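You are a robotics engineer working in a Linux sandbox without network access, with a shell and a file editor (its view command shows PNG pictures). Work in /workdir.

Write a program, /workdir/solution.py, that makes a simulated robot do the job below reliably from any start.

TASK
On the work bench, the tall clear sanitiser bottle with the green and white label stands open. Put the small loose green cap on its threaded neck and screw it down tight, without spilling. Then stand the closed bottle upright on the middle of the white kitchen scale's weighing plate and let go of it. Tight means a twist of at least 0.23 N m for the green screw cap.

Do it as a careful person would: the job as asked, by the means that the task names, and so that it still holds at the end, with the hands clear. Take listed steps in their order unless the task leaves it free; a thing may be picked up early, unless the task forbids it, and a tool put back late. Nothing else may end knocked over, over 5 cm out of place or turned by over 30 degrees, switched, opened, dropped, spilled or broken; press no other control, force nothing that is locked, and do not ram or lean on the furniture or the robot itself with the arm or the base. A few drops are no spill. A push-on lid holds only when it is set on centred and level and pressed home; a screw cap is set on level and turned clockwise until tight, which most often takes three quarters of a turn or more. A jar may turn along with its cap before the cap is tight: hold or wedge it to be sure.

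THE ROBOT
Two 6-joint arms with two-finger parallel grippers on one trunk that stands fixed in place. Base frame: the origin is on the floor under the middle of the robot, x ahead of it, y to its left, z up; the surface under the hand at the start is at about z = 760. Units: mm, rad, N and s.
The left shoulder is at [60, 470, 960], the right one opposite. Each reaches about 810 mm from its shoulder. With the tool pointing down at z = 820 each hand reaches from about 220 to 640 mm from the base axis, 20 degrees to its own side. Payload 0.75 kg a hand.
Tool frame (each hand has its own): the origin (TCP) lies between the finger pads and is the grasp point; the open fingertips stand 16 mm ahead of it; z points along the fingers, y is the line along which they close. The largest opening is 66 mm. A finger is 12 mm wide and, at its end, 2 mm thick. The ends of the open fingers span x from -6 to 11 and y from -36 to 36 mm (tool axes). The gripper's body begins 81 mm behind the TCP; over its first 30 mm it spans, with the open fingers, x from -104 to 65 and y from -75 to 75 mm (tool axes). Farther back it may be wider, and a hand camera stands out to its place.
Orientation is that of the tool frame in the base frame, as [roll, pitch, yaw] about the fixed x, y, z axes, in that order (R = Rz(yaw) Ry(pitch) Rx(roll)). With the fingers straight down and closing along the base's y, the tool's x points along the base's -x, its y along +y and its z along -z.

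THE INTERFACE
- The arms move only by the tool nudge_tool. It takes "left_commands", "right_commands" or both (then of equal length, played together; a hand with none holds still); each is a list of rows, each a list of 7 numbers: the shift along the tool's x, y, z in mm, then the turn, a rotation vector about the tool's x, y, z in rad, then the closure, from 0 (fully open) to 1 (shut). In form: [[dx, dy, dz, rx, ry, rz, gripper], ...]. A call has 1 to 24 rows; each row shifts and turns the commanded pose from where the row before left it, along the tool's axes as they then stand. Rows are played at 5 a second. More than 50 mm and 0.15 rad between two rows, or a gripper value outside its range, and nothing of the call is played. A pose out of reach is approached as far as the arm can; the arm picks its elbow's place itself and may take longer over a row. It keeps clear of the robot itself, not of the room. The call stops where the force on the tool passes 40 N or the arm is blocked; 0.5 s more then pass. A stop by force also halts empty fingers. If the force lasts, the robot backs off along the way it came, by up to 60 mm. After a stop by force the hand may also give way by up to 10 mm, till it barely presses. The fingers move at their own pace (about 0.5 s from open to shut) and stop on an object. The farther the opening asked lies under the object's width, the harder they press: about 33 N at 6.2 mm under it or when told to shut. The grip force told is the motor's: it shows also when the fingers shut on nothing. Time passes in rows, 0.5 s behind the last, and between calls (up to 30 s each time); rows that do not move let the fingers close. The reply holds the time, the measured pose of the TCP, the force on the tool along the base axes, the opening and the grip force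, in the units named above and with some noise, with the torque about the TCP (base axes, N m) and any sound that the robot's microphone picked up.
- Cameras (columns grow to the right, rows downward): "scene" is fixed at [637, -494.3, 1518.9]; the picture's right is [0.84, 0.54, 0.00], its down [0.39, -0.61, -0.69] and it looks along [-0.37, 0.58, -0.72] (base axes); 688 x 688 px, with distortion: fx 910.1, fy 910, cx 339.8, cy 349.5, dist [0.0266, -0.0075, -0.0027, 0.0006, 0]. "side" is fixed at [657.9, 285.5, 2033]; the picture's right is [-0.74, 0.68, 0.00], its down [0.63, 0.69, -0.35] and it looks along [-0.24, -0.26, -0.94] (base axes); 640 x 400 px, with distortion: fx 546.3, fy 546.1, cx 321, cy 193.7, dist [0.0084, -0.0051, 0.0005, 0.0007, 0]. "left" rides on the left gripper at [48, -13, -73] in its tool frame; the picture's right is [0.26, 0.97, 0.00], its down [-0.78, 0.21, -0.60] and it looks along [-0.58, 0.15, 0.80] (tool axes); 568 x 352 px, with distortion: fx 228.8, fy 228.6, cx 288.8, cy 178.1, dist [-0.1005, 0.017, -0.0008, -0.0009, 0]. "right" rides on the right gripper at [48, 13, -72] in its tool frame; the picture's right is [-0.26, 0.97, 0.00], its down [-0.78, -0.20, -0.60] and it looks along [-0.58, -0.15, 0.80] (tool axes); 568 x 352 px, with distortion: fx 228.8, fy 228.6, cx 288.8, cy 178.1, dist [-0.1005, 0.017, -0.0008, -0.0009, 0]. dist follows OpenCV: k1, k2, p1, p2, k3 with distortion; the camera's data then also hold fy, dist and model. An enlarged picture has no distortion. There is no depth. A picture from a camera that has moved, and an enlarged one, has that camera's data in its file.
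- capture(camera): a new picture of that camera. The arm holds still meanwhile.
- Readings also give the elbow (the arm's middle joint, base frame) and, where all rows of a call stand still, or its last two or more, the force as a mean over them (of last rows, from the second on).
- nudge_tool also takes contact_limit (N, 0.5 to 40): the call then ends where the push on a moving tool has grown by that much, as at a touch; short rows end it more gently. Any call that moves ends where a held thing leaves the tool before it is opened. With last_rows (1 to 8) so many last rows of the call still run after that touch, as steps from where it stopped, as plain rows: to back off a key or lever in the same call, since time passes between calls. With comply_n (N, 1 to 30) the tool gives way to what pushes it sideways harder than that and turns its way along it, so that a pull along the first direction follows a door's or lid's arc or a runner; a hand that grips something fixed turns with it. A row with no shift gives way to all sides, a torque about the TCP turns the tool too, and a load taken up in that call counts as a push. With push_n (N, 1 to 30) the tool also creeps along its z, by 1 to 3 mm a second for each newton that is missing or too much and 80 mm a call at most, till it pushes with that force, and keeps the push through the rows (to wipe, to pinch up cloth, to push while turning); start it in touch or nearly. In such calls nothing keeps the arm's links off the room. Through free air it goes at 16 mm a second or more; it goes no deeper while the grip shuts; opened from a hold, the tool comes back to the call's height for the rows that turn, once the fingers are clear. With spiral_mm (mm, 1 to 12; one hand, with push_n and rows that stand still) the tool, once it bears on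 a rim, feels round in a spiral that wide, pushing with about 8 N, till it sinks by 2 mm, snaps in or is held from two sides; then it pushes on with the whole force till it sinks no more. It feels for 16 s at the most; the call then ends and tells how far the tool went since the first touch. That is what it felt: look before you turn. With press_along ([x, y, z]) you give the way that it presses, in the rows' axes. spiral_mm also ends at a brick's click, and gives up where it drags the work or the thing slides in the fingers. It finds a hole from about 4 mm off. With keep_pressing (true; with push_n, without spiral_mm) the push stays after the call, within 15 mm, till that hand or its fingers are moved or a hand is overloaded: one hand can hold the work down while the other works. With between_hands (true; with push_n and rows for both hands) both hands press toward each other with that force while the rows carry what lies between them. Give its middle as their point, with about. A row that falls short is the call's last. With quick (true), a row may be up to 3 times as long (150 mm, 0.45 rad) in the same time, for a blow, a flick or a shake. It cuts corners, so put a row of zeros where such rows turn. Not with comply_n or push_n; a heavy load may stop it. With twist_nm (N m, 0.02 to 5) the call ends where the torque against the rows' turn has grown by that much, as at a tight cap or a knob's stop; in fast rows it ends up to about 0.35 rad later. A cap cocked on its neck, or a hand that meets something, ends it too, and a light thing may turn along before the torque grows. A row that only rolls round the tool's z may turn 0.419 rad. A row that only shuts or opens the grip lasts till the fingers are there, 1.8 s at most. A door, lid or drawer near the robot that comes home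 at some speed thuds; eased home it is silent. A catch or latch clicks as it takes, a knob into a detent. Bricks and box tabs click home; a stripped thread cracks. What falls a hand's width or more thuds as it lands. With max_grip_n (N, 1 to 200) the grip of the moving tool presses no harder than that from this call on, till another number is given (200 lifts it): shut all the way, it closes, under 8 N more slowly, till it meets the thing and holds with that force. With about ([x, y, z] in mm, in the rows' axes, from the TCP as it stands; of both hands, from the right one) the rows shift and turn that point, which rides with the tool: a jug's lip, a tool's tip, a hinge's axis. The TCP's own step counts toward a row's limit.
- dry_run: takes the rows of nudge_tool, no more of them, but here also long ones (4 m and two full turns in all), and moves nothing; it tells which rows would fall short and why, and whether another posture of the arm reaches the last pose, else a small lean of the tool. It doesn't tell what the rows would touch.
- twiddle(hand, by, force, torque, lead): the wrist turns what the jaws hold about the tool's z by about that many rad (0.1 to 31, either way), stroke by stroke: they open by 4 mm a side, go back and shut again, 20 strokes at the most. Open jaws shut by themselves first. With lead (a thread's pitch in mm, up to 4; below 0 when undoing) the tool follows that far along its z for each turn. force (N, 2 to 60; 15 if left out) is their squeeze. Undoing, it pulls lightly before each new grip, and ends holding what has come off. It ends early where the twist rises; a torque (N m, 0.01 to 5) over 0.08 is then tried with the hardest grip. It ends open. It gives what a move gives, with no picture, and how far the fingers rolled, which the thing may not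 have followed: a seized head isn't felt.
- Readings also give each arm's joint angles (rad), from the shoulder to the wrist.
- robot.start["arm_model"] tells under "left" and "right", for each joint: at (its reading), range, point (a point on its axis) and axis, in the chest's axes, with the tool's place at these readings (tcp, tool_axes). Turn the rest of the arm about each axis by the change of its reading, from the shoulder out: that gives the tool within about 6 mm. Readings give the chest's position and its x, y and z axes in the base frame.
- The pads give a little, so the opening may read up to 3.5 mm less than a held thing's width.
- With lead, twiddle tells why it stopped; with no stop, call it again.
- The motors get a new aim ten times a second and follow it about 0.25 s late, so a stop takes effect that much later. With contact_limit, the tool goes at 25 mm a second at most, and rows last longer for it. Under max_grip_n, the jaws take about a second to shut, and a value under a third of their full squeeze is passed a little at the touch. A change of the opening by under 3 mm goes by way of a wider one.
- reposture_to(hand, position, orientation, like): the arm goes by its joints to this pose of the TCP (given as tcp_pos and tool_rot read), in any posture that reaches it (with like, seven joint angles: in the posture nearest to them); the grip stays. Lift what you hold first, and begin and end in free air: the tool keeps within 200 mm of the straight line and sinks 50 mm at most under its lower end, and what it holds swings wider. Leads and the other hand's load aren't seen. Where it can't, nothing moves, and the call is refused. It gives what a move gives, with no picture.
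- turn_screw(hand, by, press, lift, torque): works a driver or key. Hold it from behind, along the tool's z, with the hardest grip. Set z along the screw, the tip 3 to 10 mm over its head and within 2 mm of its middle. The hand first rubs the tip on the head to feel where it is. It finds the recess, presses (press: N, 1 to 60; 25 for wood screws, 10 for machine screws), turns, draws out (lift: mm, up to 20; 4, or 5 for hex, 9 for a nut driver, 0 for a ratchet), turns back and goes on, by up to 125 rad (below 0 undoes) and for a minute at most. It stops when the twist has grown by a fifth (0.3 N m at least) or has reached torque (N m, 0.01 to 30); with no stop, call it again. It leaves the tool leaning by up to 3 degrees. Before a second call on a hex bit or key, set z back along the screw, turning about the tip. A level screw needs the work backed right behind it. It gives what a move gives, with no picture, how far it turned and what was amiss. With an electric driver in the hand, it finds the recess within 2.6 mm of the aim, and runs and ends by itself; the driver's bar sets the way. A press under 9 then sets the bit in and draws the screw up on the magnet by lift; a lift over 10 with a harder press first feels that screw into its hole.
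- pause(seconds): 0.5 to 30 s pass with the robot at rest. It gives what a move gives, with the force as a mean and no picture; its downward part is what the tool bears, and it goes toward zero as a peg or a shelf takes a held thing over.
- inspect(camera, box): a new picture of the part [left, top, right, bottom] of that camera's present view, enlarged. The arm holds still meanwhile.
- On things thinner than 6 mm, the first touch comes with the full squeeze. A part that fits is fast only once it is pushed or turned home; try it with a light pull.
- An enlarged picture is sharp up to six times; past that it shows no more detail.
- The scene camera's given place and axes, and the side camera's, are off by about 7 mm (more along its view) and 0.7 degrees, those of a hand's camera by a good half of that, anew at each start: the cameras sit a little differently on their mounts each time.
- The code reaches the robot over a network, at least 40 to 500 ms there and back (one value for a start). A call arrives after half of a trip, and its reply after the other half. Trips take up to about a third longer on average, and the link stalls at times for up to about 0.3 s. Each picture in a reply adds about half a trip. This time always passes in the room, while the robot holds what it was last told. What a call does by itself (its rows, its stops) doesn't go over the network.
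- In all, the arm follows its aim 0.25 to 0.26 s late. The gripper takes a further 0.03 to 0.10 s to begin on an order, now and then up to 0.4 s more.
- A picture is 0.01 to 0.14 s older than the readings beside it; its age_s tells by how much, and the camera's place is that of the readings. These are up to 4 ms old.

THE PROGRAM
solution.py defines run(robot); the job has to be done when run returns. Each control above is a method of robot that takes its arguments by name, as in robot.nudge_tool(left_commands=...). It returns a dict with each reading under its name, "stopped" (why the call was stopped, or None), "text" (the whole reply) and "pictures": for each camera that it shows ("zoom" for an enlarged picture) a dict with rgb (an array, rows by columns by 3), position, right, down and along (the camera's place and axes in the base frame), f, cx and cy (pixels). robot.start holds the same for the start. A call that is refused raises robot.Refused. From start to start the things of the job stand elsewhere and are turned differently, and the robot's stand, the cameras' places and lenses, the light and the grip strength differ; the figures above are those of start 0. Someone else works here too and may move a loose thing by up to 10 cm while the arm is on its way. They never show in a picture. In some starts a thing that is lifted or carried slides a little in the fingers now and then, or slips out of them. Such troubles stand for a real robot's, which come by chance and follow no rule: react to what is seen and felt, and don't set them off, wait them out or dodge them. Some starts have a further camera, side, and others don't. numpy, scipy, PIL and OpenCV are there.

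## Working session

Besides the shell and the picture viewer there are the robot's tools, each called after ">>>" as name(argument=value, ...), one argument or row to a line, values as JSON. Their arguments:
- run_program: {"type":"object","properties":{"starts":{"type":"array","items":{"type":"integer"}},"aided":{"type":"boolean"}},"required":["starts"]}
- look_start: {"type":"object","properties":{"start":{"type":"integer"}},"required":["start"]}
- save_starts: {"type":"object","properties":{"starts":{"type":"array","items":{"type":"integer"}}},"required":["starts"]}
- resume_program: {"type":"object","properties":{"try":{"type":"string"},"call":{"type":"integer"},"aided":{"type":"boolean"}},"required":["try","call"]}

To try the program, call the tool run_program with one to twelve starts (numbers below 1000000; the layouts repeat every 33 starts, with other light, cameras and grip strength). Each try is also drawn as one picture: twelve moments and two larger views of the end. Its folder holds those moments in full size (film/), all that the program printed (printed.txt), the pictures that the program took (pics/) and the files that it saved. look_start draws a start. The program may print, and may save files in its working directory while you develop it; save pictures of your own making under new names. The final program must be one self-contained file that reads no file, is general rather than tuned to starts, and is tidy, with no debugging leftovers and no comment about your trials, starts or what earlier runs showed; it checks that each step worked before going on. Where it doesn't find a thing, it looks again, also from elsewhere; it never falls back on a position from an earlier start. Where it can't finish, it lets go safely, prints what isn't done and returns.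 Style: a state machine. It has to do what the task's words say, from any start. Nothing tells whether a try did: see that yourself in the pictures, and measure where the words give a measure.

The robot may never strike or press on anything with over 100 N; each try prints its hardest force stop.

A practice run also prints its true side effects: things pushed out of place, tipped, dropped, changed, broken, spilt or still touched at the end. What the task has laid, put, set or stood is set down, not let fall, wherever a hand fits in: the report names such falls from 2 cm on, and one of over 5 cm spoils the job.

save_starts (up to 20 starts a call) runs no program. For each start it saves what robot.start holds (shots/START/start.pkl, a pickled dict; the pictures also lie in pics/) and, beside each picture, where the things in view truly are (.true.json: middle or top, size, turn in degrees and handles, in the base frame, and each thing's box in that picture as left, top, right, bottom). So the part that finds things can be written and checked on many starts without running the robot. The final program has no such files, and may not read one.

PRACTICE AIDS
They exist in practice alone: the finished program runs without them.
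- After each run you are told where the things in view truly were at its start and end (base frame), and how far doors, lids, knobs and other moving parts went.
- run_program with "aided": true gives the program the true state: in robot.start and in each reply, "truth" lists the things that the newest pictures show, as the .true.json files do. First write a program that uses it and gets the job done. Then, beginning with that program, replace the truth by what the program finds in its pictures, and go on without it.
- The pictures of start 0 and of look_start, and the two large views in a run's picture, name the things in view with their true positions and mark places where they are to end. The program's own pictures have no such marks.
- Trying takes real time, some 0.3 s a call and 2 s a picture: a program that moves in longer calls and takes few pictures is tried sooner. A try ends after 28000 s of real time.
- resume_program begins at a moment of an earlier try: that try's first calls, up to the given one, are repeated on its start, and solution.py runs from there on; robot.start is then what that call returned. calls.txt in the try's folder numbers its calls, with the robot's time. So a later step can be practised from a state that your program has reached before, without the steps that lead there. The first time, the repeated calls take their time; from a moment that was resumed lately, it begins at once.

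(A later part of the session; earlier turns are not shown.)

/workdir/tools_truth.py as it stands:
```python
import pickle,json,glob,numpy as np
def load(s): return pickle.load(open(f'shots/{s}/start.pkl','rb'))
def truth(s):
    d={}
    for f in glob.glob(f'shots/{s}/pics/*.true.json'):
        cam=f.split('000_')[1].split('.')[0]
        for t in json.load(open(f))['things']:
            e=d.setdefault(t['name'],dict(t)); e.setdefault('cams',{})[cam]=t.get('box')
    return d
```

View /workdir/runs/003_start0/pics/001_zoom.png

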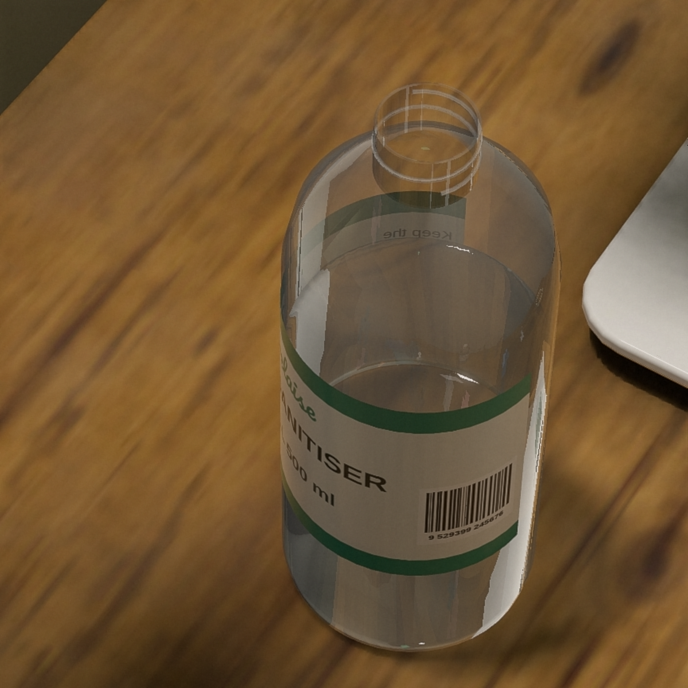

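View /workdir/runs/003_start0/pics/002_zoom.png

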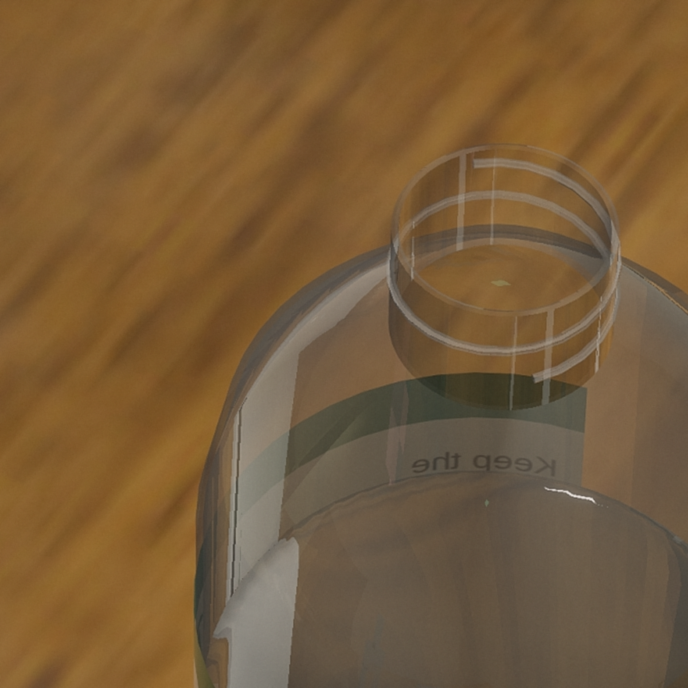

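View /workdir/runs/003_start0/pics/003_zoom.png

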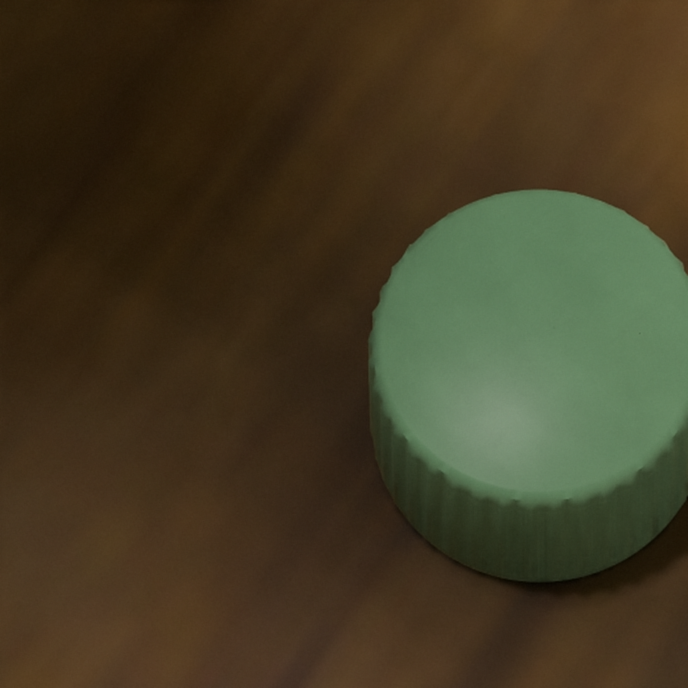

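View /workdir/runs/003_start0/film.png

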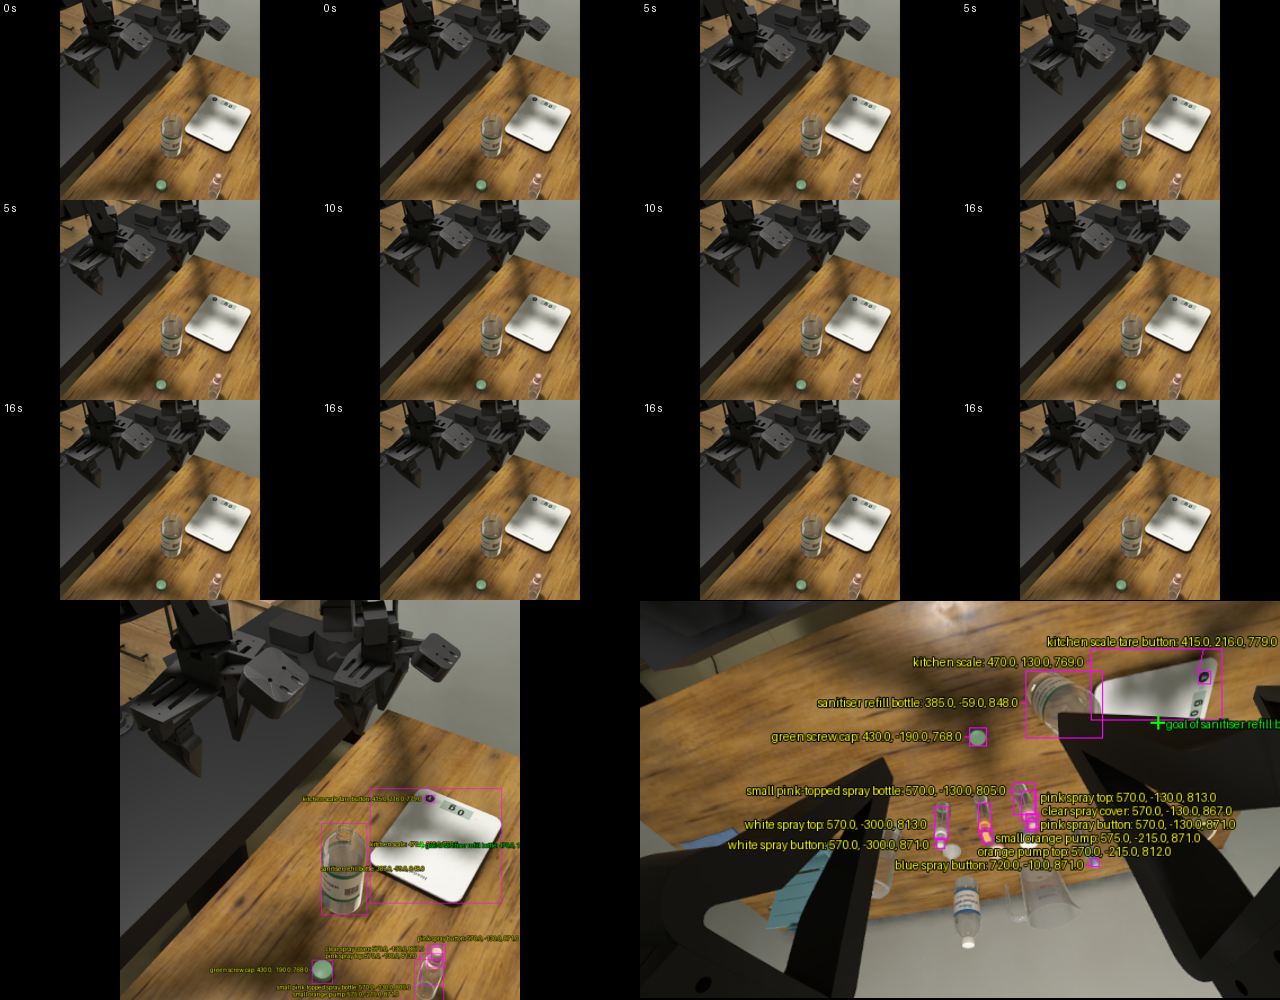

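```bash
cd /workdir; cat > pnp0.py <<'E'
from tools_truth import *
import cv2
from scipy.optimize import least_squares
from scipy.spatial.transform import Rotation as Ro
np.set_printoptions(precision=1,suppress=True,linewidth=200)
def project(p,P,R=None,t=None):
    if R is None: R=np.array([p['right'],p['down'],p['along']]).T; t=p['position']
    q=(P-t)@R; x=q[:,0]/q[:,2];y=q[:,1]/q[:,2];r2=x*x+y*y
    k1,k2,p1,p2,k3=p.get('dist',[0]*5)
    g=1+k1*r2+k2*r2*r2
    return np.stack([p['cx']+p['f']*(x*g+2*p1*x*y+p2*(r2+2*x*x)),p['cy']+p.get('fy',p['f'])*(y*g+p1*(r2+2*y*y)+2*p2*x*y)],1)
if __name__=='__main__':
  for cam in ('right','left'):
    for s in range(24):
        st=load(s);p=st['pictures'][cam]
        th=json.load(open(f'shots/{s}/pics/000_{cam}.true.json'))['things']
        P=[];U=[]
        for t in th:
            if 'box' in t and any(k in t['name'] for k in('button','cover','green screw')):
                b=t['box']
                if min(b[:2])<=0 or b[2]>=567 or b[3]>=351: continue
                P.append(t['centre']);U.append([(b[0]+b[2])/2,(b[1]+b[3])/2])
        P=np.array(P);U=np.array(U)
        if len(P)<5: print(s,cam,len(P));continue
        R0=np.array([p['right'],p['down'],p['along']]).T
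        def f(x): return np.r_[(project(p,P,Ro.from_rotvec(x[:3]).as_matrix()@R0,p['position']+x[3:])-U).ravel(),x[3:]/30]
        o=least_squares(f,np.zeros(6))
        Rm=Ro.from_rotvec(o.x[:3]).as_matrix()
        tcp=np.array(st[cam+'_tcp_pos']); dt=p['position']+o.x[3:]+Rm@(tcp-p['position'])-tcp
        print(s,cam,len(P),'rot',np.degrees(o.x[:3]),'dcam',o.x[3:],'dtcp',dt,'rms',np.sqrt(np.mean(o.fun**2)).round(2))
E
python3 pnp0.py
```

```text
0 right 6 rot [ 2.7 -0.8  0.2] dcam [-0.3 -2.5 -2. ] dtcp [ 0.7  1.1 -1.9] rms 0.24
1 right 5 rot [ 1.4 -0.8  0.5] dcam [-2.3  3.3 -1.7] dtcp [-1.2  5.5 -1.4] rms 0.19
2 right 5 rot [ 1.6 -0.2  1.7] dcam [ 5.8 -8.7 -7.5] dtcp [ 6.4 -5.2 -7.7] rms 0.3
3 right 5 rot [ 4.1  0.8 -2.8] dcam [-0.2 -5.6 -3.6] dtcp [-1.8 -2.7 -5. ] rms 0.32
4 right 6 rot [ 3.  -0.2  3.3] dcam [ 3.3 -1.7 -1.5] dtcp [ 4.   4.9 -1.8] rms 0.17
5 right 6 rot [ 2.1  1.9 -1.2] dcam [-3.   0.1  2.4] dtcp [-5.7  1.9  0.5] rms 0.12
6 right 6 rot [ 0.8 -0.1  5. ] dcam [ -3.5 -11.5  -3.9] dtcp [-2.4 -6.2 -4. ] rms 0.25
7 right 6 rot [ 0.9 -1.6  0.4] dcam [-3.2  8.2  2.6] dtcp [-1.   9.7  3.8] rms 0.19
8 right 5 rot [-1.3 -1.4  2.7] dcam [-1.3 -3.4 -1.3] dtcp [ 1.1 -2.7  0.3] rms 0.21
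9 right 8 rot [2.5 2.6 2.2] dcam [-6.1 -0.7  8.3] dtcp [-9.   4.3  5.7] rms 0.29
10 right 5 rot [-2.8 -0.8  1. ] dcam [ 5.4  6.8 -4.7] dtcp [ 6.6  4.1 -3.3] rms 0.22
11 right 5 rot [ 1.7 -2.  -1.5] dcam [-4.9  1.6  1.8] dtcp [-2.7  2.5  3.2] rms 0.2
12 right 6 rot [ 0.5 -2.4  0.5] dcam [-9.1  2.1 -1.5] dtcp [-5.9  3.2  0.5] rms 0.31
13 right 6 rot [0.5 0.8 1.9] dcam [ 4.2 -4.5 -2.5] dtcp [ 3.6 -2.2 -3.3] rms 0.39
14 right 5 rot [ 1.1  5.1 -3.8] dcam [ 6.8 -6.6 11.2] dtcp [-0.8 -8.1  7. ] rms 0.23
15 right 5 rot [ 1.7 -1.6 -0.2] dcam [-4.7  2.2 -8.3] dtcp [-2.6  4.1 -7.3] rms 0.16
16 right 6 rot [1.9 1.4 1.5] dcam [ 0.3 -2.7  6.7] dtcp [-1.2  1.   5.2] rms 0.21
17 right 6 rot [-1.3  0.1  3.1] dcam [8.3 2.8 4.2] dtcp [8.9 3.7 4.4] rms 0.16
18 right 6 rot [0.9 3.9 1.4] dcam [  0.4 -11.4   5. ] dtcp [-4.3 -9.1  1.7] rms 0.24
19 right 5 rot [-2.  -0.5  0.2] dcam [ 6.5  7.7 -7.7] dtcp [ 7.2  5.4 -6.8] rms 0.31
20 right 6 rot [-1.1 -1.3 -0.8] dcam [ 7.  -0.1 -4.6] dtcp [ 8.5 -2.2 -3.2] rms 0.16
21 right 5 rot [2.  3.7 1. ] dcam [  3.4 -10.2   6. ] dtcp [-1.3 -6.8  2.6] rms 0.31
22 right 6 rot [-1.1  0.9  0.8] dcam [3.8 1.3 2.7] dtcp [2.8 0.7 2.2] rms 0.24
23 right 5 rot [-2.7 -3.7 -2.4] dcam [6.6 6.8 1.8] dtcp [10.5  1.3  5.8] rms 0.14
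0 left 4
1 left 2
2 left 2
3 left 1
4 left 2
5 left 2
6 left 2
7 left 2
8 left 2
9 left 4
10 left 2
11 left 2
12 left 2
13 left 2
14 left 2
15 left 2
16 left 2
17 left 2
18 left 2
19 left 2
20 left 0
21 left 1
22 left 2
23 left 2
```

```bash
cd /workdir; cat > ortho0.py <<'E'
from pnp0 import *
X0,X1,Y0,Y1=230,700,-450,400
gx,gy=np.meshgrid(np.arange(X0,X1),np.arange(Y0,Y1),indexing='ij')
G=np.stack([gx.ravel(),gy.ravel(),np.full(gx.size,760.)],1)
def ortho(p):
    uv=project(p,G).reshape(*gx.shape,2).astype(np.float32)
    return cv2.remap(p['rgb'],uv[...,0],uv[...,1],cv2.INTER_CUBIC)
def hp(i):
    g=np.log(i.astype(np.float32).sum(2)+20)
    return cv2.GaussianBlur(g,(0,0),1.2)-cv2.GaussianBlur(g,(0,0),6)
rows=[]
for s in (1,5):
    st=load(s)
    o=[ortho(st['pictures'][c]) for c in('scene','right')]
    rows.append(np.hstack([i[:,:,::-1] for i in o]))
    rows.append(np.hstack([cv2.cvtColor(np.clip(128+hp(i)*900,0,255).astype(np.uint8),cv2.COLOR_GRAY2BGR) for i in o]))
cv2.imwrite('v/a.png',np.vstack(rows))
E
python3 ortho0.py
```

```text
(no output)
```

View /workdir/v/a.png

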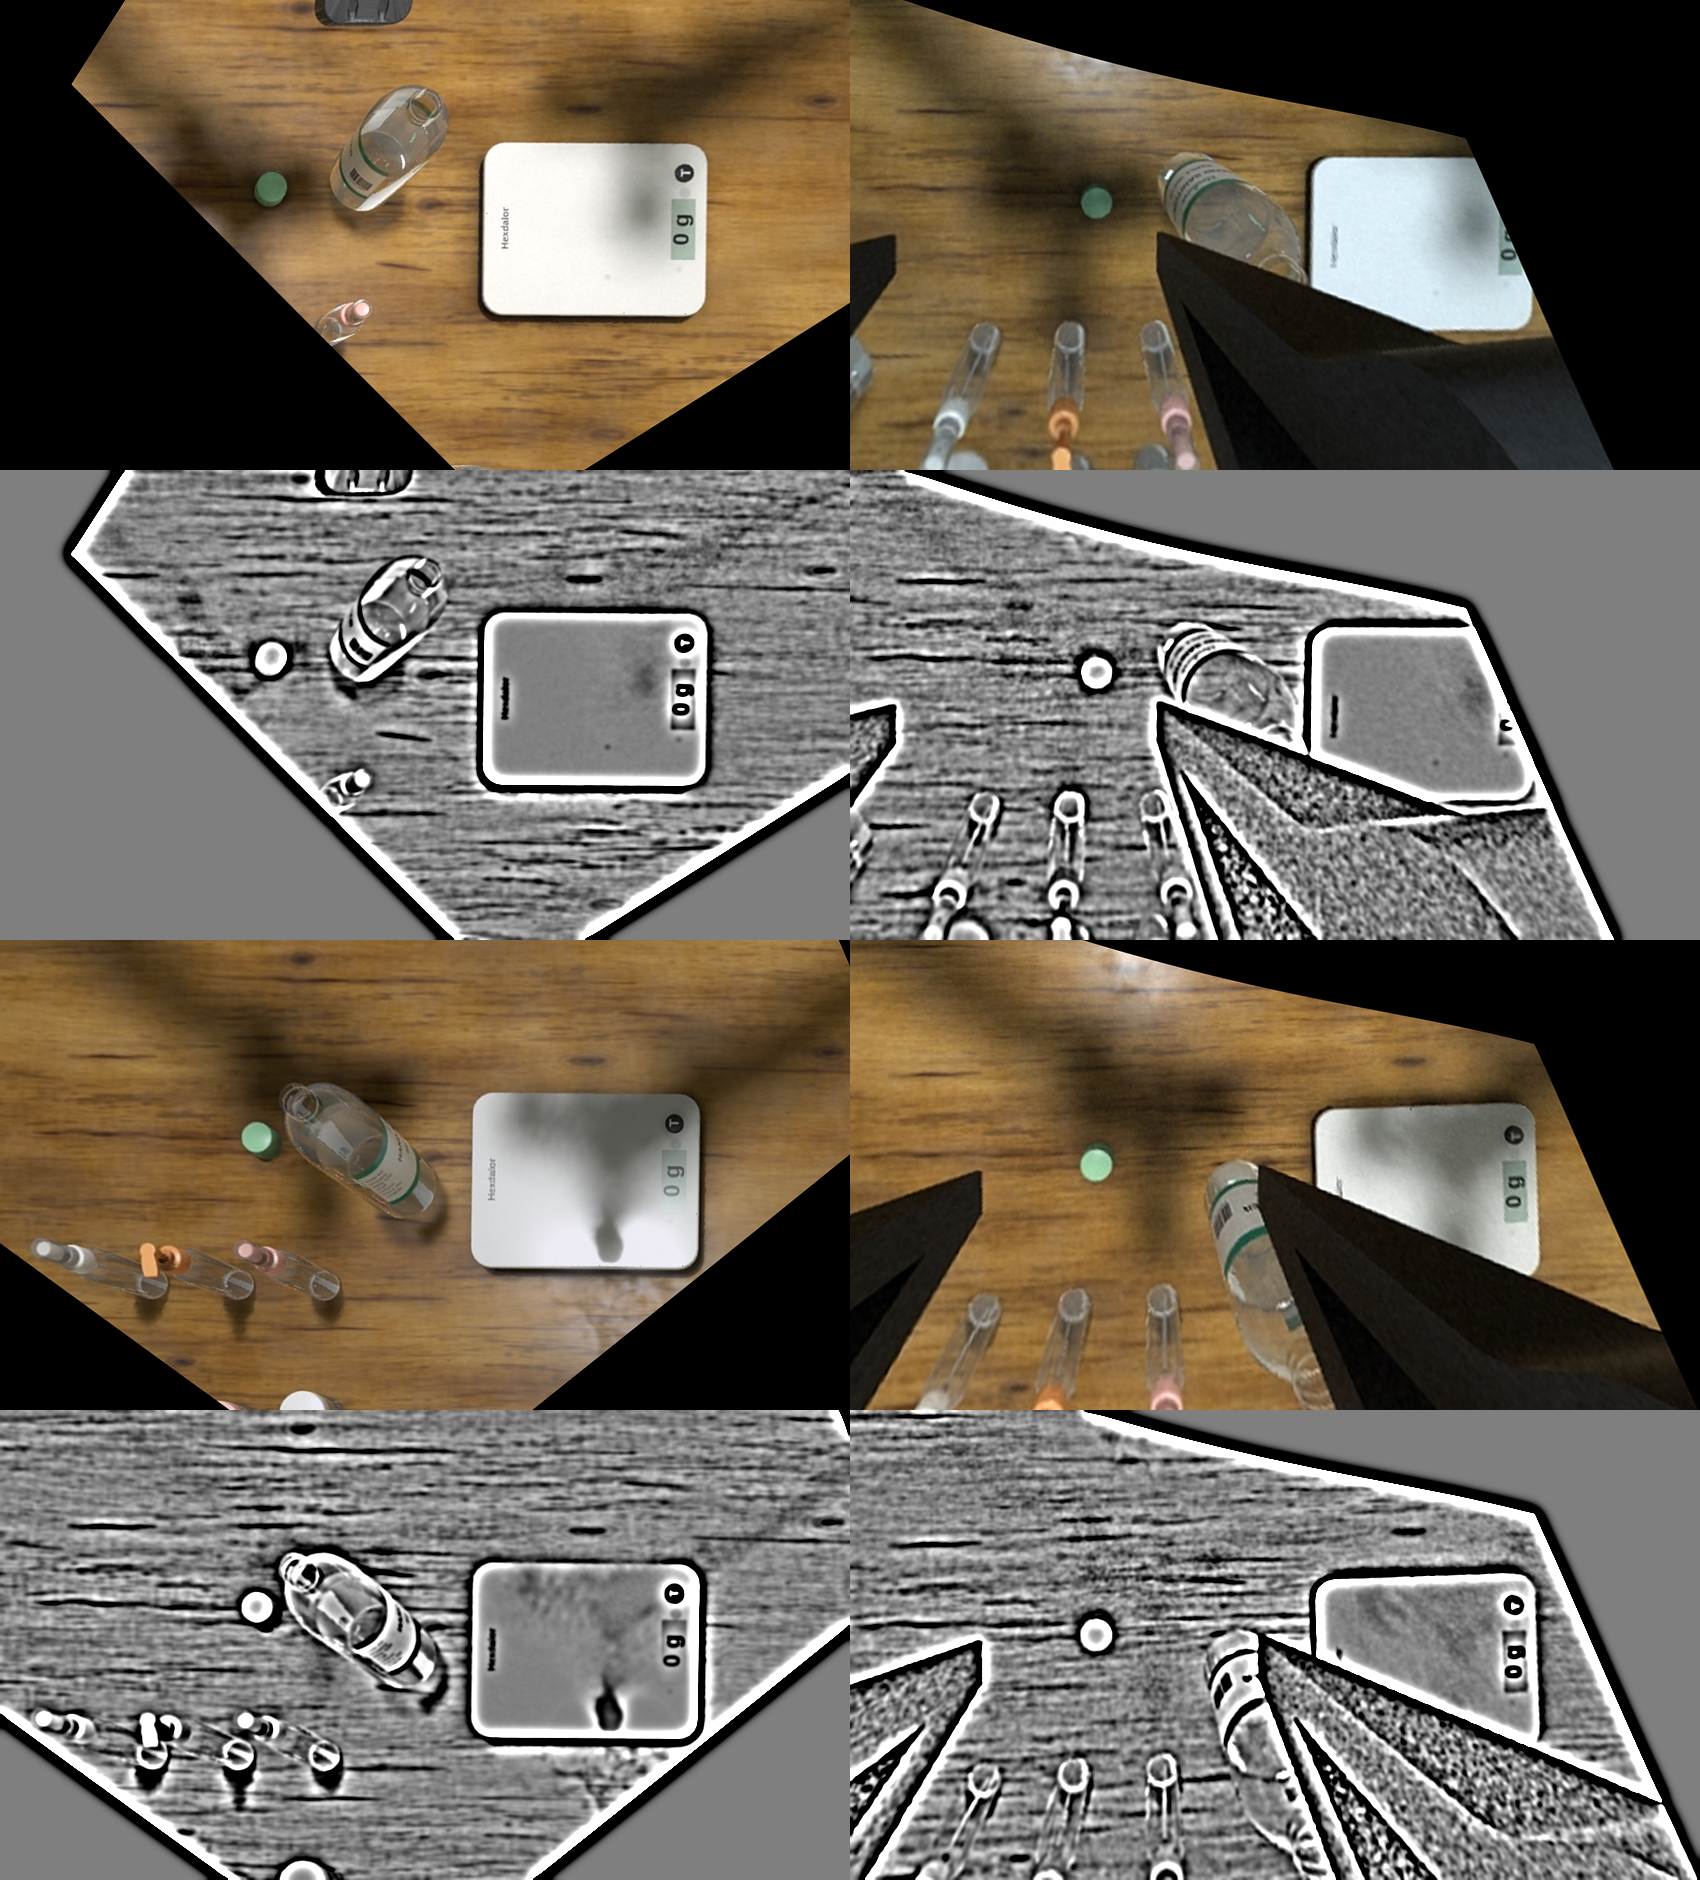

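```bash
cd /workdir; cat > kin.py <<'E'
from tools_truth import *
from scipy.optimize import least_squares
from scipy.spatial.transform import Rotation as Ro
np.set_printoptions(precision=2,suppress=True,linewidth=200)
AM=load(0)['arm_model']
def fk(h,q):
    m=AM[h];R=np.eye(3);t=np.zeros(3)
    for a,p,q0,qi in zip(m['axis'],m['point'],m['at'],q):
        a=np.array(a);p=np.array(p)
        if not a.any(): continue
        r=Ro.from_rotvec(a/np.linalg.norm(a)*(qi-q0)).as_matrix()
        t=t+R@(p-r@p);R=R@r
    return R@np.array(m['tcp'])+t+[0,0,960],R@np.array(m['tool_axes']).T
def ik(h,p,R,q0):
    def f(q):
        a,b=fk(h,q);return np.r_[a-p,200*Ro.from_matrix(b@R.T).as_rotvec(),0.01*(q-q0)]
    o=least_squares(f,q0);return o.x,np.linalg.norm(o.fun[:6])
def side(az,pi):
    az,pi=np.radians([az,pi])
    z=np.array([np.cos(az)*np.cos(pi),np.sin(az)*np.cos(pi),-np.sin(pi)]);x=np.array([np.cos(az)*np.sin(pi),np.sin(az)*np.sin(pi),np.cos(pi)])
    return np.array([x,np.cross(z,x),z]).T
if __name__=='__main__':
  for az,pi in ((-90,15),(-80,15)):
    for P in ([347,-138,927],[340,-77,900],[380,-70,900],[515,-22,927],[475,-88,927],[378,65,927],[378,185,927],[470,112,975],[520,112,950],[470,212,950],[470,312,950],[400,150,1040],[560,-150,927],[300,-230,927]):
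        q=np.array(AM['left']['at']);p0,R0=fk('left',q);R1=side(az,pi)
        Rm=side(az,90);qs=[]
        for Ra,Rb,pa,pb in((R0,Rm,p0,p0),(Rm,R1,p0,np.array(P))):
          rv=Ro.from_matrix(Rb@Ra.T).as_rotvec()
          for s in np.linspace(0,1,8):
            q,e=ik('left',pa+(pb-pa)*s,Ro.from_rotvec(rv*s).as_matrix()@Ra,q);qs.append(q)
        print(az,pi,P,q,round(e,1),np.abs(qs).max(0)[4:])
  D=np.diag([-1,1,-1.])
  for P in ([380,-70,940],[380,-70,990],[400,-50,990],[360,-30,990],[430,-190,777],[480,-140,777],[430,-90,777],[480,-140,990],[530,-60,777]):
    print(P,np.hypot(P[0]-60,P[1]+470).round(),*ik('right',P,D,np.array(AM['right']['at'])))
E
python3 kin.py
```

```text
-90 15 [347, -138, 927] [ 0.97  0.76 -0.    1.37  1.92  0.62  0.97] 0.0 [1.92 1.72 2.51]
-90 15 [340, -77, 900] [ 0.9   0.67 -0.    1.66  2.08  0.76  0.72] 0.0 [2.08 1.72 2.51]
-90 15 [380, -70, 900] [0.83 0.72 0.   1.55 1.95 0.78 0.82] 0.0 [1.95 1.72 2.51]
-90 15 [515, -22, 927] [ 0.58  0.89 -0.    1.1   1.55  0.94  1.23] 0.0 [1.55 1.72 2.51]
-90 15 [475, -88, 927] [0.72 0.92 0.   1.04 1.58 0.81 1.27] 0.0 [1.58 1.72 2.51]
-90 15 [378, 65, 927] [0.59 0.45 0.   1.97 1.85 0.99 0.71] 0.0 [1.85 1.72 2.51]
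-90 15 [378, 185, 927] [ 0.28  0.34 -0.    2.18  1.64  1.2   0.64] 0.0 [1.64 1.72 2.51]
-90 15 [470, 112, 975] [0.38 0.49 0.   1.68 1.56 1.11 1.02] 0.0 [1.56 1.72 2.51]
-90 15 [520, 112, 950] [ 0.34  0.67 -0.    1.45  1.52  1.15  1.08] 0.0 [1.52 1.72 2.51]
-90 15 [470, 212, 950] [ 0.16  0.47 -0.    1.82  1.47  1.28  0.88] 0.0 [1.47 1.72 2.51]
-90 15 [470, 312, 950] [-0.09  0.47 -0.    1.83  1.32  1.46  0.84] 0.0 [1.32 1.72 2.51]
-90 15 [400, 150, 1040] [0.36 0.16 0.   1.96 1.52 1.13 1.08] 0.0 [1.52 1.72 2.51]
-90 15 [560, -150, 927] [0.73 1.36 0.   0.2  1.21 0.76 1.82] 41.8 [1.21 1.72 2.51]
-90 15 [300, -230, 927] [ 1.13  0.96 -0.    0.97  1.72  0.43  1.28] 0.0 [1.72 1.72 2.53]
-80 15 [347, -138, 927] [1.03 0.71 0.   1.46 2.27 0.48 0.71] 0.0 [2.27 1.72 2.68]
-80 15 [340, -77, 900] [ 0.97  0.63 -0.    1.74  2.41  0.65  0.5 ] 0.0 [2.41 1.72 2.68]
-80 15 [380, -70, 900] [ 0.88  0.67 -0.    1.65  2.26  0.66  0.62] 0.0 [2.26 1.72 2.68]
-80 15 [515, -22, 927] [0.62 0.8  0.   1.28 1.74 0.75 1.1 ] 0.0 [1.74 1.72 2.68]
-80 15 [475, -88, 927] [0.77 0.84 0.   1.2  1.79 0.62 1.11] 0.0 [1.79 1.72 2.68]
-80 15 [378, 65, 927] [ 0.65  0.4  -0.    2.08  2.11  0.87  0.58] 0.0 [2.11 1.72 2.68]
-80 15 [378, 185, 927] [ 0.32  0.28 -0.    2.3   1.86  1.09  0.56] 0.0 [1.86 1.72 2.68]
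-80 15 [470, 112, 975] [0.42 0.41 0.   1.82 1.73 0.95 0.94] 0.0 [1.73 1.72 2.68]
-80 15 [520, 112, 950] [0.38 0.58 0.   1.61 1.68 0.98 0.99] 0.0 [1.68 1.72 2.68]
-80 15 [470, 212, 950] [0.18 0.4  0.   1.96 1.63 1.14 0.82] 0.0 [1.63 1.72 2.68]
-80 15 [470, 312, 950] [-0.08  0.38  0.    1.98  1.45  1.32  0.8 ] 0.0 [1.45 1.72 2.68]
-80 15 [400, 150, 1040] [0.4  0.07 0.   2.07 1.66 0.95 1.04] 0.0 [1.66 1.72 2.68]
-80 15 [560, -150, 927] [ 0.76  1.35 -0.    0.2   1.12  0.63  1.94] 24.5 [1.12 1.72 2.68]
-80 15 [300, -230, 927] [ 1.19  0.91 -0.    1.06  2.15  0.24  0.92] 0.0 [2.15 1.72 2.71]
[380, -70, 940] 512.0 [0.9  0.58 0.   1.12 0.   1.44 0.9 ] 2.1777917566384604e-07
[380, -70, 990] 512.0 [0.9  0.57 0.   0.97 0.   1.6  0.9 ] 4.391425956610833e-07
[400, -50, 990] 540.0 [ 0.89  0.73 -0.    0.69  0.    1.72  0.89] 1.4510358011839674e-06
[360, -30, 990] 533.0 [ 0.97  0.68 -0.    0.78  0.    1.68  0.97] 1.0204122820950473e-06
[430, -190, 777] 464.0 [ 0.65  0.65 -0.    1.59  0.    0.9   0.65] 9.01974990103965e-07
[480, -140, 777] 534.0 [0.67 0.86 0.   1.18 0.   1.11 0.66] 4.6906123650367605e-07
[430, -90, 777] 530.0 [ 0.8   0.85 -0.    1.2   0.    1.09  0.8 ] 4.652760529228444e-07
[480, -140, 990] 534.0 [0.67 0.69 0.   0.77 0.   1.69 0.67] 1.0985502373422796e-06
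[530, -60, 777] 624.0 [0.72 1.35 0.   0.2  0.   1.55 0.72] 12.836917653215664
```

```bash
cd /workdir; mkdir -p src; cat > src/exp_lib.py <<'E'
import numpy as np, pickle, os, time
from scipy.spatial.transform import Rotation as Ro
np.set_printoptions(precision=1,suppress=True,linewidth=200)
def side(az,pi):
    az,pi=np.radians([az,pi])
    z=np.array([np.cos(az)*np.cos(pi),np.sin(az)*np.cos(pi),-np.sin(pi)]);x=np.array([np.cos(az)*np.sin(pi),np.sin(az)*np.sin(pi),np.cos(pi)])
    return np.array([x,np.cross(z,x),z]).T
DOWN=np.diag([-1.,1,-1])
class Rig:
    def __init__(s,robot):
        s.robot=robot;s.r=robot.start;s.grip={'left':0,'right':0};s.log=[('start',robot.start)]
    def pose(s,h): return np.array(s.r[h+'_tcp_pos']),Ro.from_euler('xyz',s.r[h+'_tool_rot']).as_matrix()
    def call(s,h,rows,**kw):
        s.r=s.robot.nudge_tool(**{h+'_commands':[list(map(float,r)) for r in rows]},**kw)
        if s.r['stopped']: print('  stopped:',s.r['stopped'])
        return s.r
    def move(s,h,p,R=None,step=30,turn=0.12,**kw):
        p0,R0=s.pose(h);R=R0 if R is None else R;p=np.array(p,float)
        rv=Ro.from_matrix(R0.T@R).as_rotvec()
        n=int(max(1,np.ceil(np.linalg.norm(p-p0)/step),np.ceil(np.linalg.norm(rv)/turn)))
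        rows=[]
        for i in range(n):
            Ri=R0@Ro.from_rotvec(rv*i/n).as_matrix()
            rows.append([*(Ri.T@(p-p0)/n),*(rv/n),s.grip[h]])
        for i in range(0,n,24):
            if s.call(h,rows[i:i+24],**kw)['stopped']: break
    def go(s,h,p,R,n=2,**kw):
        for i in range(n): s.move(h,p,R,**kw)
        q,Q=s.pose(h);print(h,'at',q,'err',q-p,np.degrees(Ro.from_matrix(Q@R.T).as_rotvec()),'F',s.r[h+'_wrist_force'],s.r[h+'_wrist_torque'])
    def close(s,h,g,**kw):
        s.grip[h]=g;s.call(h,[[0,0,0,0,0,0,g]],**kw);print(h,'grip',g,s.r[h+'_gripper_width'],s.r[h+'_gripper_force'])
    def shot(s,cam,tag):
        r=s.robot.capture(camera=cam);e=dict(s.r);e['pictures']=r['pictures'];e['truth']=r.get('truth');s.log.append((tag,e));return r['pictures'][cam]
    def zoom(s,cam,P,h,tag,p=None):
        p=p or s.robot.start['pictures'][cam]
        d=np.array(P,float)-p['position'];u,v=p['cx']+p['f']*(d@p['right'])/(d@p['along']),p['cy']+p['f']*(d@p['down'])/(d@p['along'])
        H,W=p['rgb'].shape[:2];u=np.clip(u,h,W-h);v=np.clip(v,h,H-h)
        r=s.robot.inspect(camera=cam,box=[int(u-h),int(v-h),int(u+h),int(v+h)]);e=dict(s.r);e['pictures']=r['pictures'];e['truth']=r.get('truth');s.log.append((tag,e));return r['pictures']['zoom']
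    def true(s,name):
        for tag,e in s.log[::-1]:
            pass
        for t in s.r['truth']:
            if t['name']==name: return t
    def save(s): pickle.dump(s.log,open('log.pkl','wb'))
E
cat > src/e1.py <<'E'
def run(robot):
    g=Rig(robot)
    B=np.array(g.true('sanitiser refill bottle')['centre']);C=np.array(g.true('green screw cap')['centre'])
    g.go('right',[320,-260,1060],DOWN,1)
    g.go('left',[B[0],B[1]+200,1050],side(-85,90),1)
    g.shot('left','down')
    R=side(-85,15)
    N=np.array([B[0],B[1],928.])
    g.go('left',N-150*R[:,2],R)
    g.shot('left','l150');g.shot('scene','s150');g.shot('side','d150')
    g.go('left',N-70*R[:,2],R)
    p=g.shot('left','l70');g.zoom('left',N,70,'lz70',p)
    g.go('left',N+[0,0,8],R)
    p=g.shot('left','l0');g.zoom('left',N,100,'lz0',p);g.zoom('scene',N,100,'sz0')
    g.go('left',N-70*R[:,2],R)
    g.go('right',[C[0],C[1],960],DOWN)
    g.shot('right','r960')
    g.go('right',[C[0],C[1],870],DOWN)
    g.shot('right','r870');g.shot('scene','s870')
    g.go('right',[C[0],C[1],990],DOWN)
    g.go('right',[B[0],B[1],990],DOWN)
    p=g.shot('right','rb');g.zoom('right',N,70,'rz',p);g.shot('left','lb');g.shot('scene','sb');g.shot('side','db')
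    g.close('right',0.55)
    p=g.shot('right','rb2')
    for i in range(4):
        g.call('right',[[0,0,0,0,0,0.2,0.55]]*2);print(g.r['right_wrist_torque'],g.r['right_joint angles'],g.r['right_tool_rot'])
    for i in range(4):
        g.call('right',[[0,0,0,0,0,-0.2,0.55]]*2);print(g.r['right_wrist_torque'],g.r['right_joint angles'],g.r['right_tool_rot'])
    g.save()
E
cat src/exp_lib.py src/e1.py > solution.py
```

```text
(no output)
```

>>> run_program(
  starts=[0],
  aided=true,
)

```text
start 0: the program ran to its end; ended at 41 s after 45 calls; force stops 0; side effects: none; picture: runs/004_start0/film.png
truly, at the start (base frame, mm): sanitiser refill bottle middle [385.0, -59.0, 848.0], turned -43.0 degrees; kitchen scale pan top [470.0, 112.0, 778.0], turned 180.0 degrees; kitchen scale middle [470.0, 130.0, 769.0], turned 180.0 degrees; kitchen scale tare button middle [415.0, 216.0, 779.0], slid to -0.0 (shut 0.0, open 2.0); pink spray button middle [570.0, -130.0, 871.0], slid to -0.0 (shut 0.0, open 5.0); clear spray cover middle [570.0, -130.0, 867.0], turned -170.0 degrees; pink spray top middle [570.0, -130.0, 813.0], turned -170.0 degrees; small pink-topped spray bottle middle [570.0, -130.0, 805.0], turned -170.0 degrees; green screw cap middle [430.0, -190.0, 768.0], turned 180.0 degrees; small orange pump middle [575.0, -215.0, 871.0], slid to -0.0 (shut 0.0, open 6.0); white spray button middle [570.0, -300.0, 871.0], slid to -0.0 (shut 0.0, open 5.0); clear spray cover middle [570.0, -300.0, 867.0], turned 165.0 degrees; orange pump top middle [570.0, -215.0, 812.0], turned 4.0 degrees; large white pump head middle [581.0, -440.0, 992.0], slid to -0.0 (shut 0.0, open 14.0); blue spray button middle [720.0, -10.0, 871.0],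 slid to -0.0 (shut 0.0, open 5.0); clear spray cover middle [720.0, -10.0, 867.0], turned 180.0 degrees
truly, at the end (base frame, mm): sanitiser refill bottle middle [385.0, -58.0, 848.0], turned -43.0 degrees; kitchen scale pan top [470.0, 112.0, 778.0], turned 180.0 degrees; pink spray button middle [570.0, -130.0, 871.0], slid to -0.0 (shut 0.0, open 5.0); clear spray cover middle [570.0, -130.0, 867.0], turned -170.0 degrees; kitchen scale middle [470.0, 130.0, 769.0], turned 180.0 degrees; pink spray top middle [570.0, -130.0, 813.0], turned -170.0 degrees; green screw cap middle [430.0, -190.0, 768.0], turned 180.0 degrees; kitchen scale tare button middle [415.0, 216.0, 779.0], slid to -0.0 (shut 0.0, open 2.0); small pink-topped spray bottle middle [570.0, -130.0, 805.0], turned -170.0 degrees; small orange pump middle [575.0, -215.0, 871.0], slid to -0.0 (shut 0.0, open 6.0); orange pump top middle [570.0, -215.0, 812.0], turned 4.0 degrees; small orange-topped lotion bottle middle [570.0, -215.0, 805.0], turned 4.0 degrees; white spray button middle [570.0, -300.0, 871.0], slid to -0.0 (shut 0.0, open 5.0); clear spray cover middle [570.0, -300.0, 867.0], turned 165.0 degrees; white spray top middle [570.0, -300.0, 813.0], turned 165.0 degrees; blue spray button middle [720.0, -10.0, 871.0], slid to -0.0 (shut 0.0, open 5.0)
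truly, parts that move: kitchen scale tare button slides from 0 (shut) to 2 (open) mm: -0 at the start, -0 to -0 on the way, -0 at the end; pink spray button slides from 0 (shut) to 5 (open) mm: -0 at the start, -0 to -0 on the way, -0 at the end; small orange pump slides from 0 (shut) to 6 (open) mm: -0 at the start, -0 to -0 on the way, -0 at the end; white spray button slides from 0 (shut) to 5 (open) mm: -0 at the start, -0 to -0 on the way, -0 at the end; large white pump head slides from 0 (shut) to 14 (open) mm: -0 at the start, -0 to -0 on the way, -0 at the end; blue spray button slides from 0 (shut) to 5 (open) mm: -0 at the start, -0 to -0 on the way, -0 at the end
right at [ 320.6 -255.8 1057.9] err [ 0.6  4.2 -2.1] [-0.4  0.8 -0.2] F [13.3, 12.2, 7.2] [-0.22, 0.34, -0.06]
left at [ 386.   137.6 1040.1] err [ 1.  -3.4 -9.9] [ 0.8  1.1 -0.4] F [17.2, -17.9, 7.1] [0.2, 0.15, -0.04]
left at [373.   85.  967.5] err [ 0.6 -0.3  0.7] [-0.6  0.2  0.3] F [-1.0, -1.4, 5.2] [0.38, -0.07, 0.2]
left at [380.4   7.4 945.6] err [ 1.3 -1.  -0.5] [ 0.3 -0.1  0.2] F [-9.7, 11.1, 3.1] [-0.35, 0.06, -0.23]
left at [385.9 -59.9 936.3] err [ 0.9 -0.9  0.3] [-0.   0.1  0. ] F [-10.7, 13.7, 2.4] [-0.37, 0.11, -0.26]
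left at [377.9   9.  946.8] err [-1.2  0.6  0.7] [ 0.  -0.2 -0.4] F [10.5, -12.1, -6.5] [0.28, 0.02, 0.39]
right at [ 431.8 -189.8  960.6] err [1.8 0.2 0.6] [ 0.3 -0.3  0.2] F [-15.3, -10.8, -2.6] [-0.21, 0.4, 0.02]
right at [ 430.8 -192.6  867. ] err [ 0.8 -2.6 -3. ] [-0.4  0.1 -0.2] F [6.6, 3.3, 4.7] [-0.19, 0.34, 0.0]
right at [ 426.7 -188.9  990. ] err [-3.3  1.1  0. ] [-0.   0.2  0.4] F [-1.8, -1.3, -8.2] [-0.12, 0.06, -0.06]
right at [388.1 -58.2 990.4] err [3.1 0.8 0.4] [-0.  -0.1 -0.1] F [-18.5, -23.8, -10.5] [0.28, -0.35, -0.04]
right grip 0.55 30.1 0.0
[-0.32, 0.23, 0.0] [0.901, 0.644, 0.0, 0.841, -0.003, 1.656, 1.293] [3.142, 0.005, 2.749]
[0.12, -0.15, -0.02] [0.901, 0.644, 0.0, 0.84, -0.003, 1.658, 1.686] [3.14, 0.004, 2.354]
[0.21, -0.23, 0.01] [0.901, 0.644, 0.0, 0.836, -0.003, 1.658, 2.089] [3.138, 0.002, 1.952]
[-0.23, 0.18, 0.01] [0.901, 0.648, 0.0, 0.833, -0.002, 1.663, 2.487] [-3.142, 0.002, 1.555]
[-0.41, 0.2, -0.04] [0.901, 0.648, 0.0, 0.833, -0.002, 1.662, 2.11] [3.141, 0.002, 1.932]
[0.3, -0.26, -0.05] [0.901, 0.649, 0.0, 0.829, -0.003, 1.663, 1.707] [3.14, 0.006, 2.336]
[0.01, -0.11, 0.0] [0.901, 0.651, 0.0, 0.824, -0.002, 1.669, 1.307] [-3.14, 0.001, 2.735]
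[-0.41, 0.22, 0.0] [0.901, 0.651, 0.0, 0.824, -0.002, 1.667, 0.906] [-3.14, 0.002, 3.137]
```

```bash
cd /workdir; cat > showlog.py <<'E'
import pickle,sys,cv2,numpy as np
def sheet(ims,W=1750):
    rows=[];cur=[];w=0
    for i in ims:
        if w+i.shape[1]>W and cur: rows.append(cur);cur=[];w=0
        cur.append(i);w+=i.shape[1]
    rows.append(cur);out=[]
    for r in rows:
        h=max(i.shape[0] for i in r);o=np.zeros((h,W,3),np.uint8);x=0
        for i in r: o[:i.shape[0],x:x+i.shape[1]]=i[:,:W-x];x+=i.shape[1]
        out.append(o)
    return np.vstack(out)
if __name__=='__main__':
    log=pickle.load(open(sys.argv[1]+'/log.pkl','rb'));tags=sys.argv[2:]
    ims=[]
    for tag,e in log:
        if (tags and tag not in tags) or (not tags and tag=='start'): continue
        for c,p in e['pictures'].items():
            i=p['rgb'][:,:,::-1].copy()
            if i.shape[0]>500: i=cv2.resize(i,(568,568),interpolation=cv2.INTER_AREA)
            cv2.putText(i,tag,(5,22),0,0.8,(0,255,255),2);ims.append(i)
    cv2.imwrite('v/a.png',sheet(sorted(ims,key=lambda i:i.shape[0]),1710))
E
python3 showlog.py runs/004_start0
```

```text
(no output)
```

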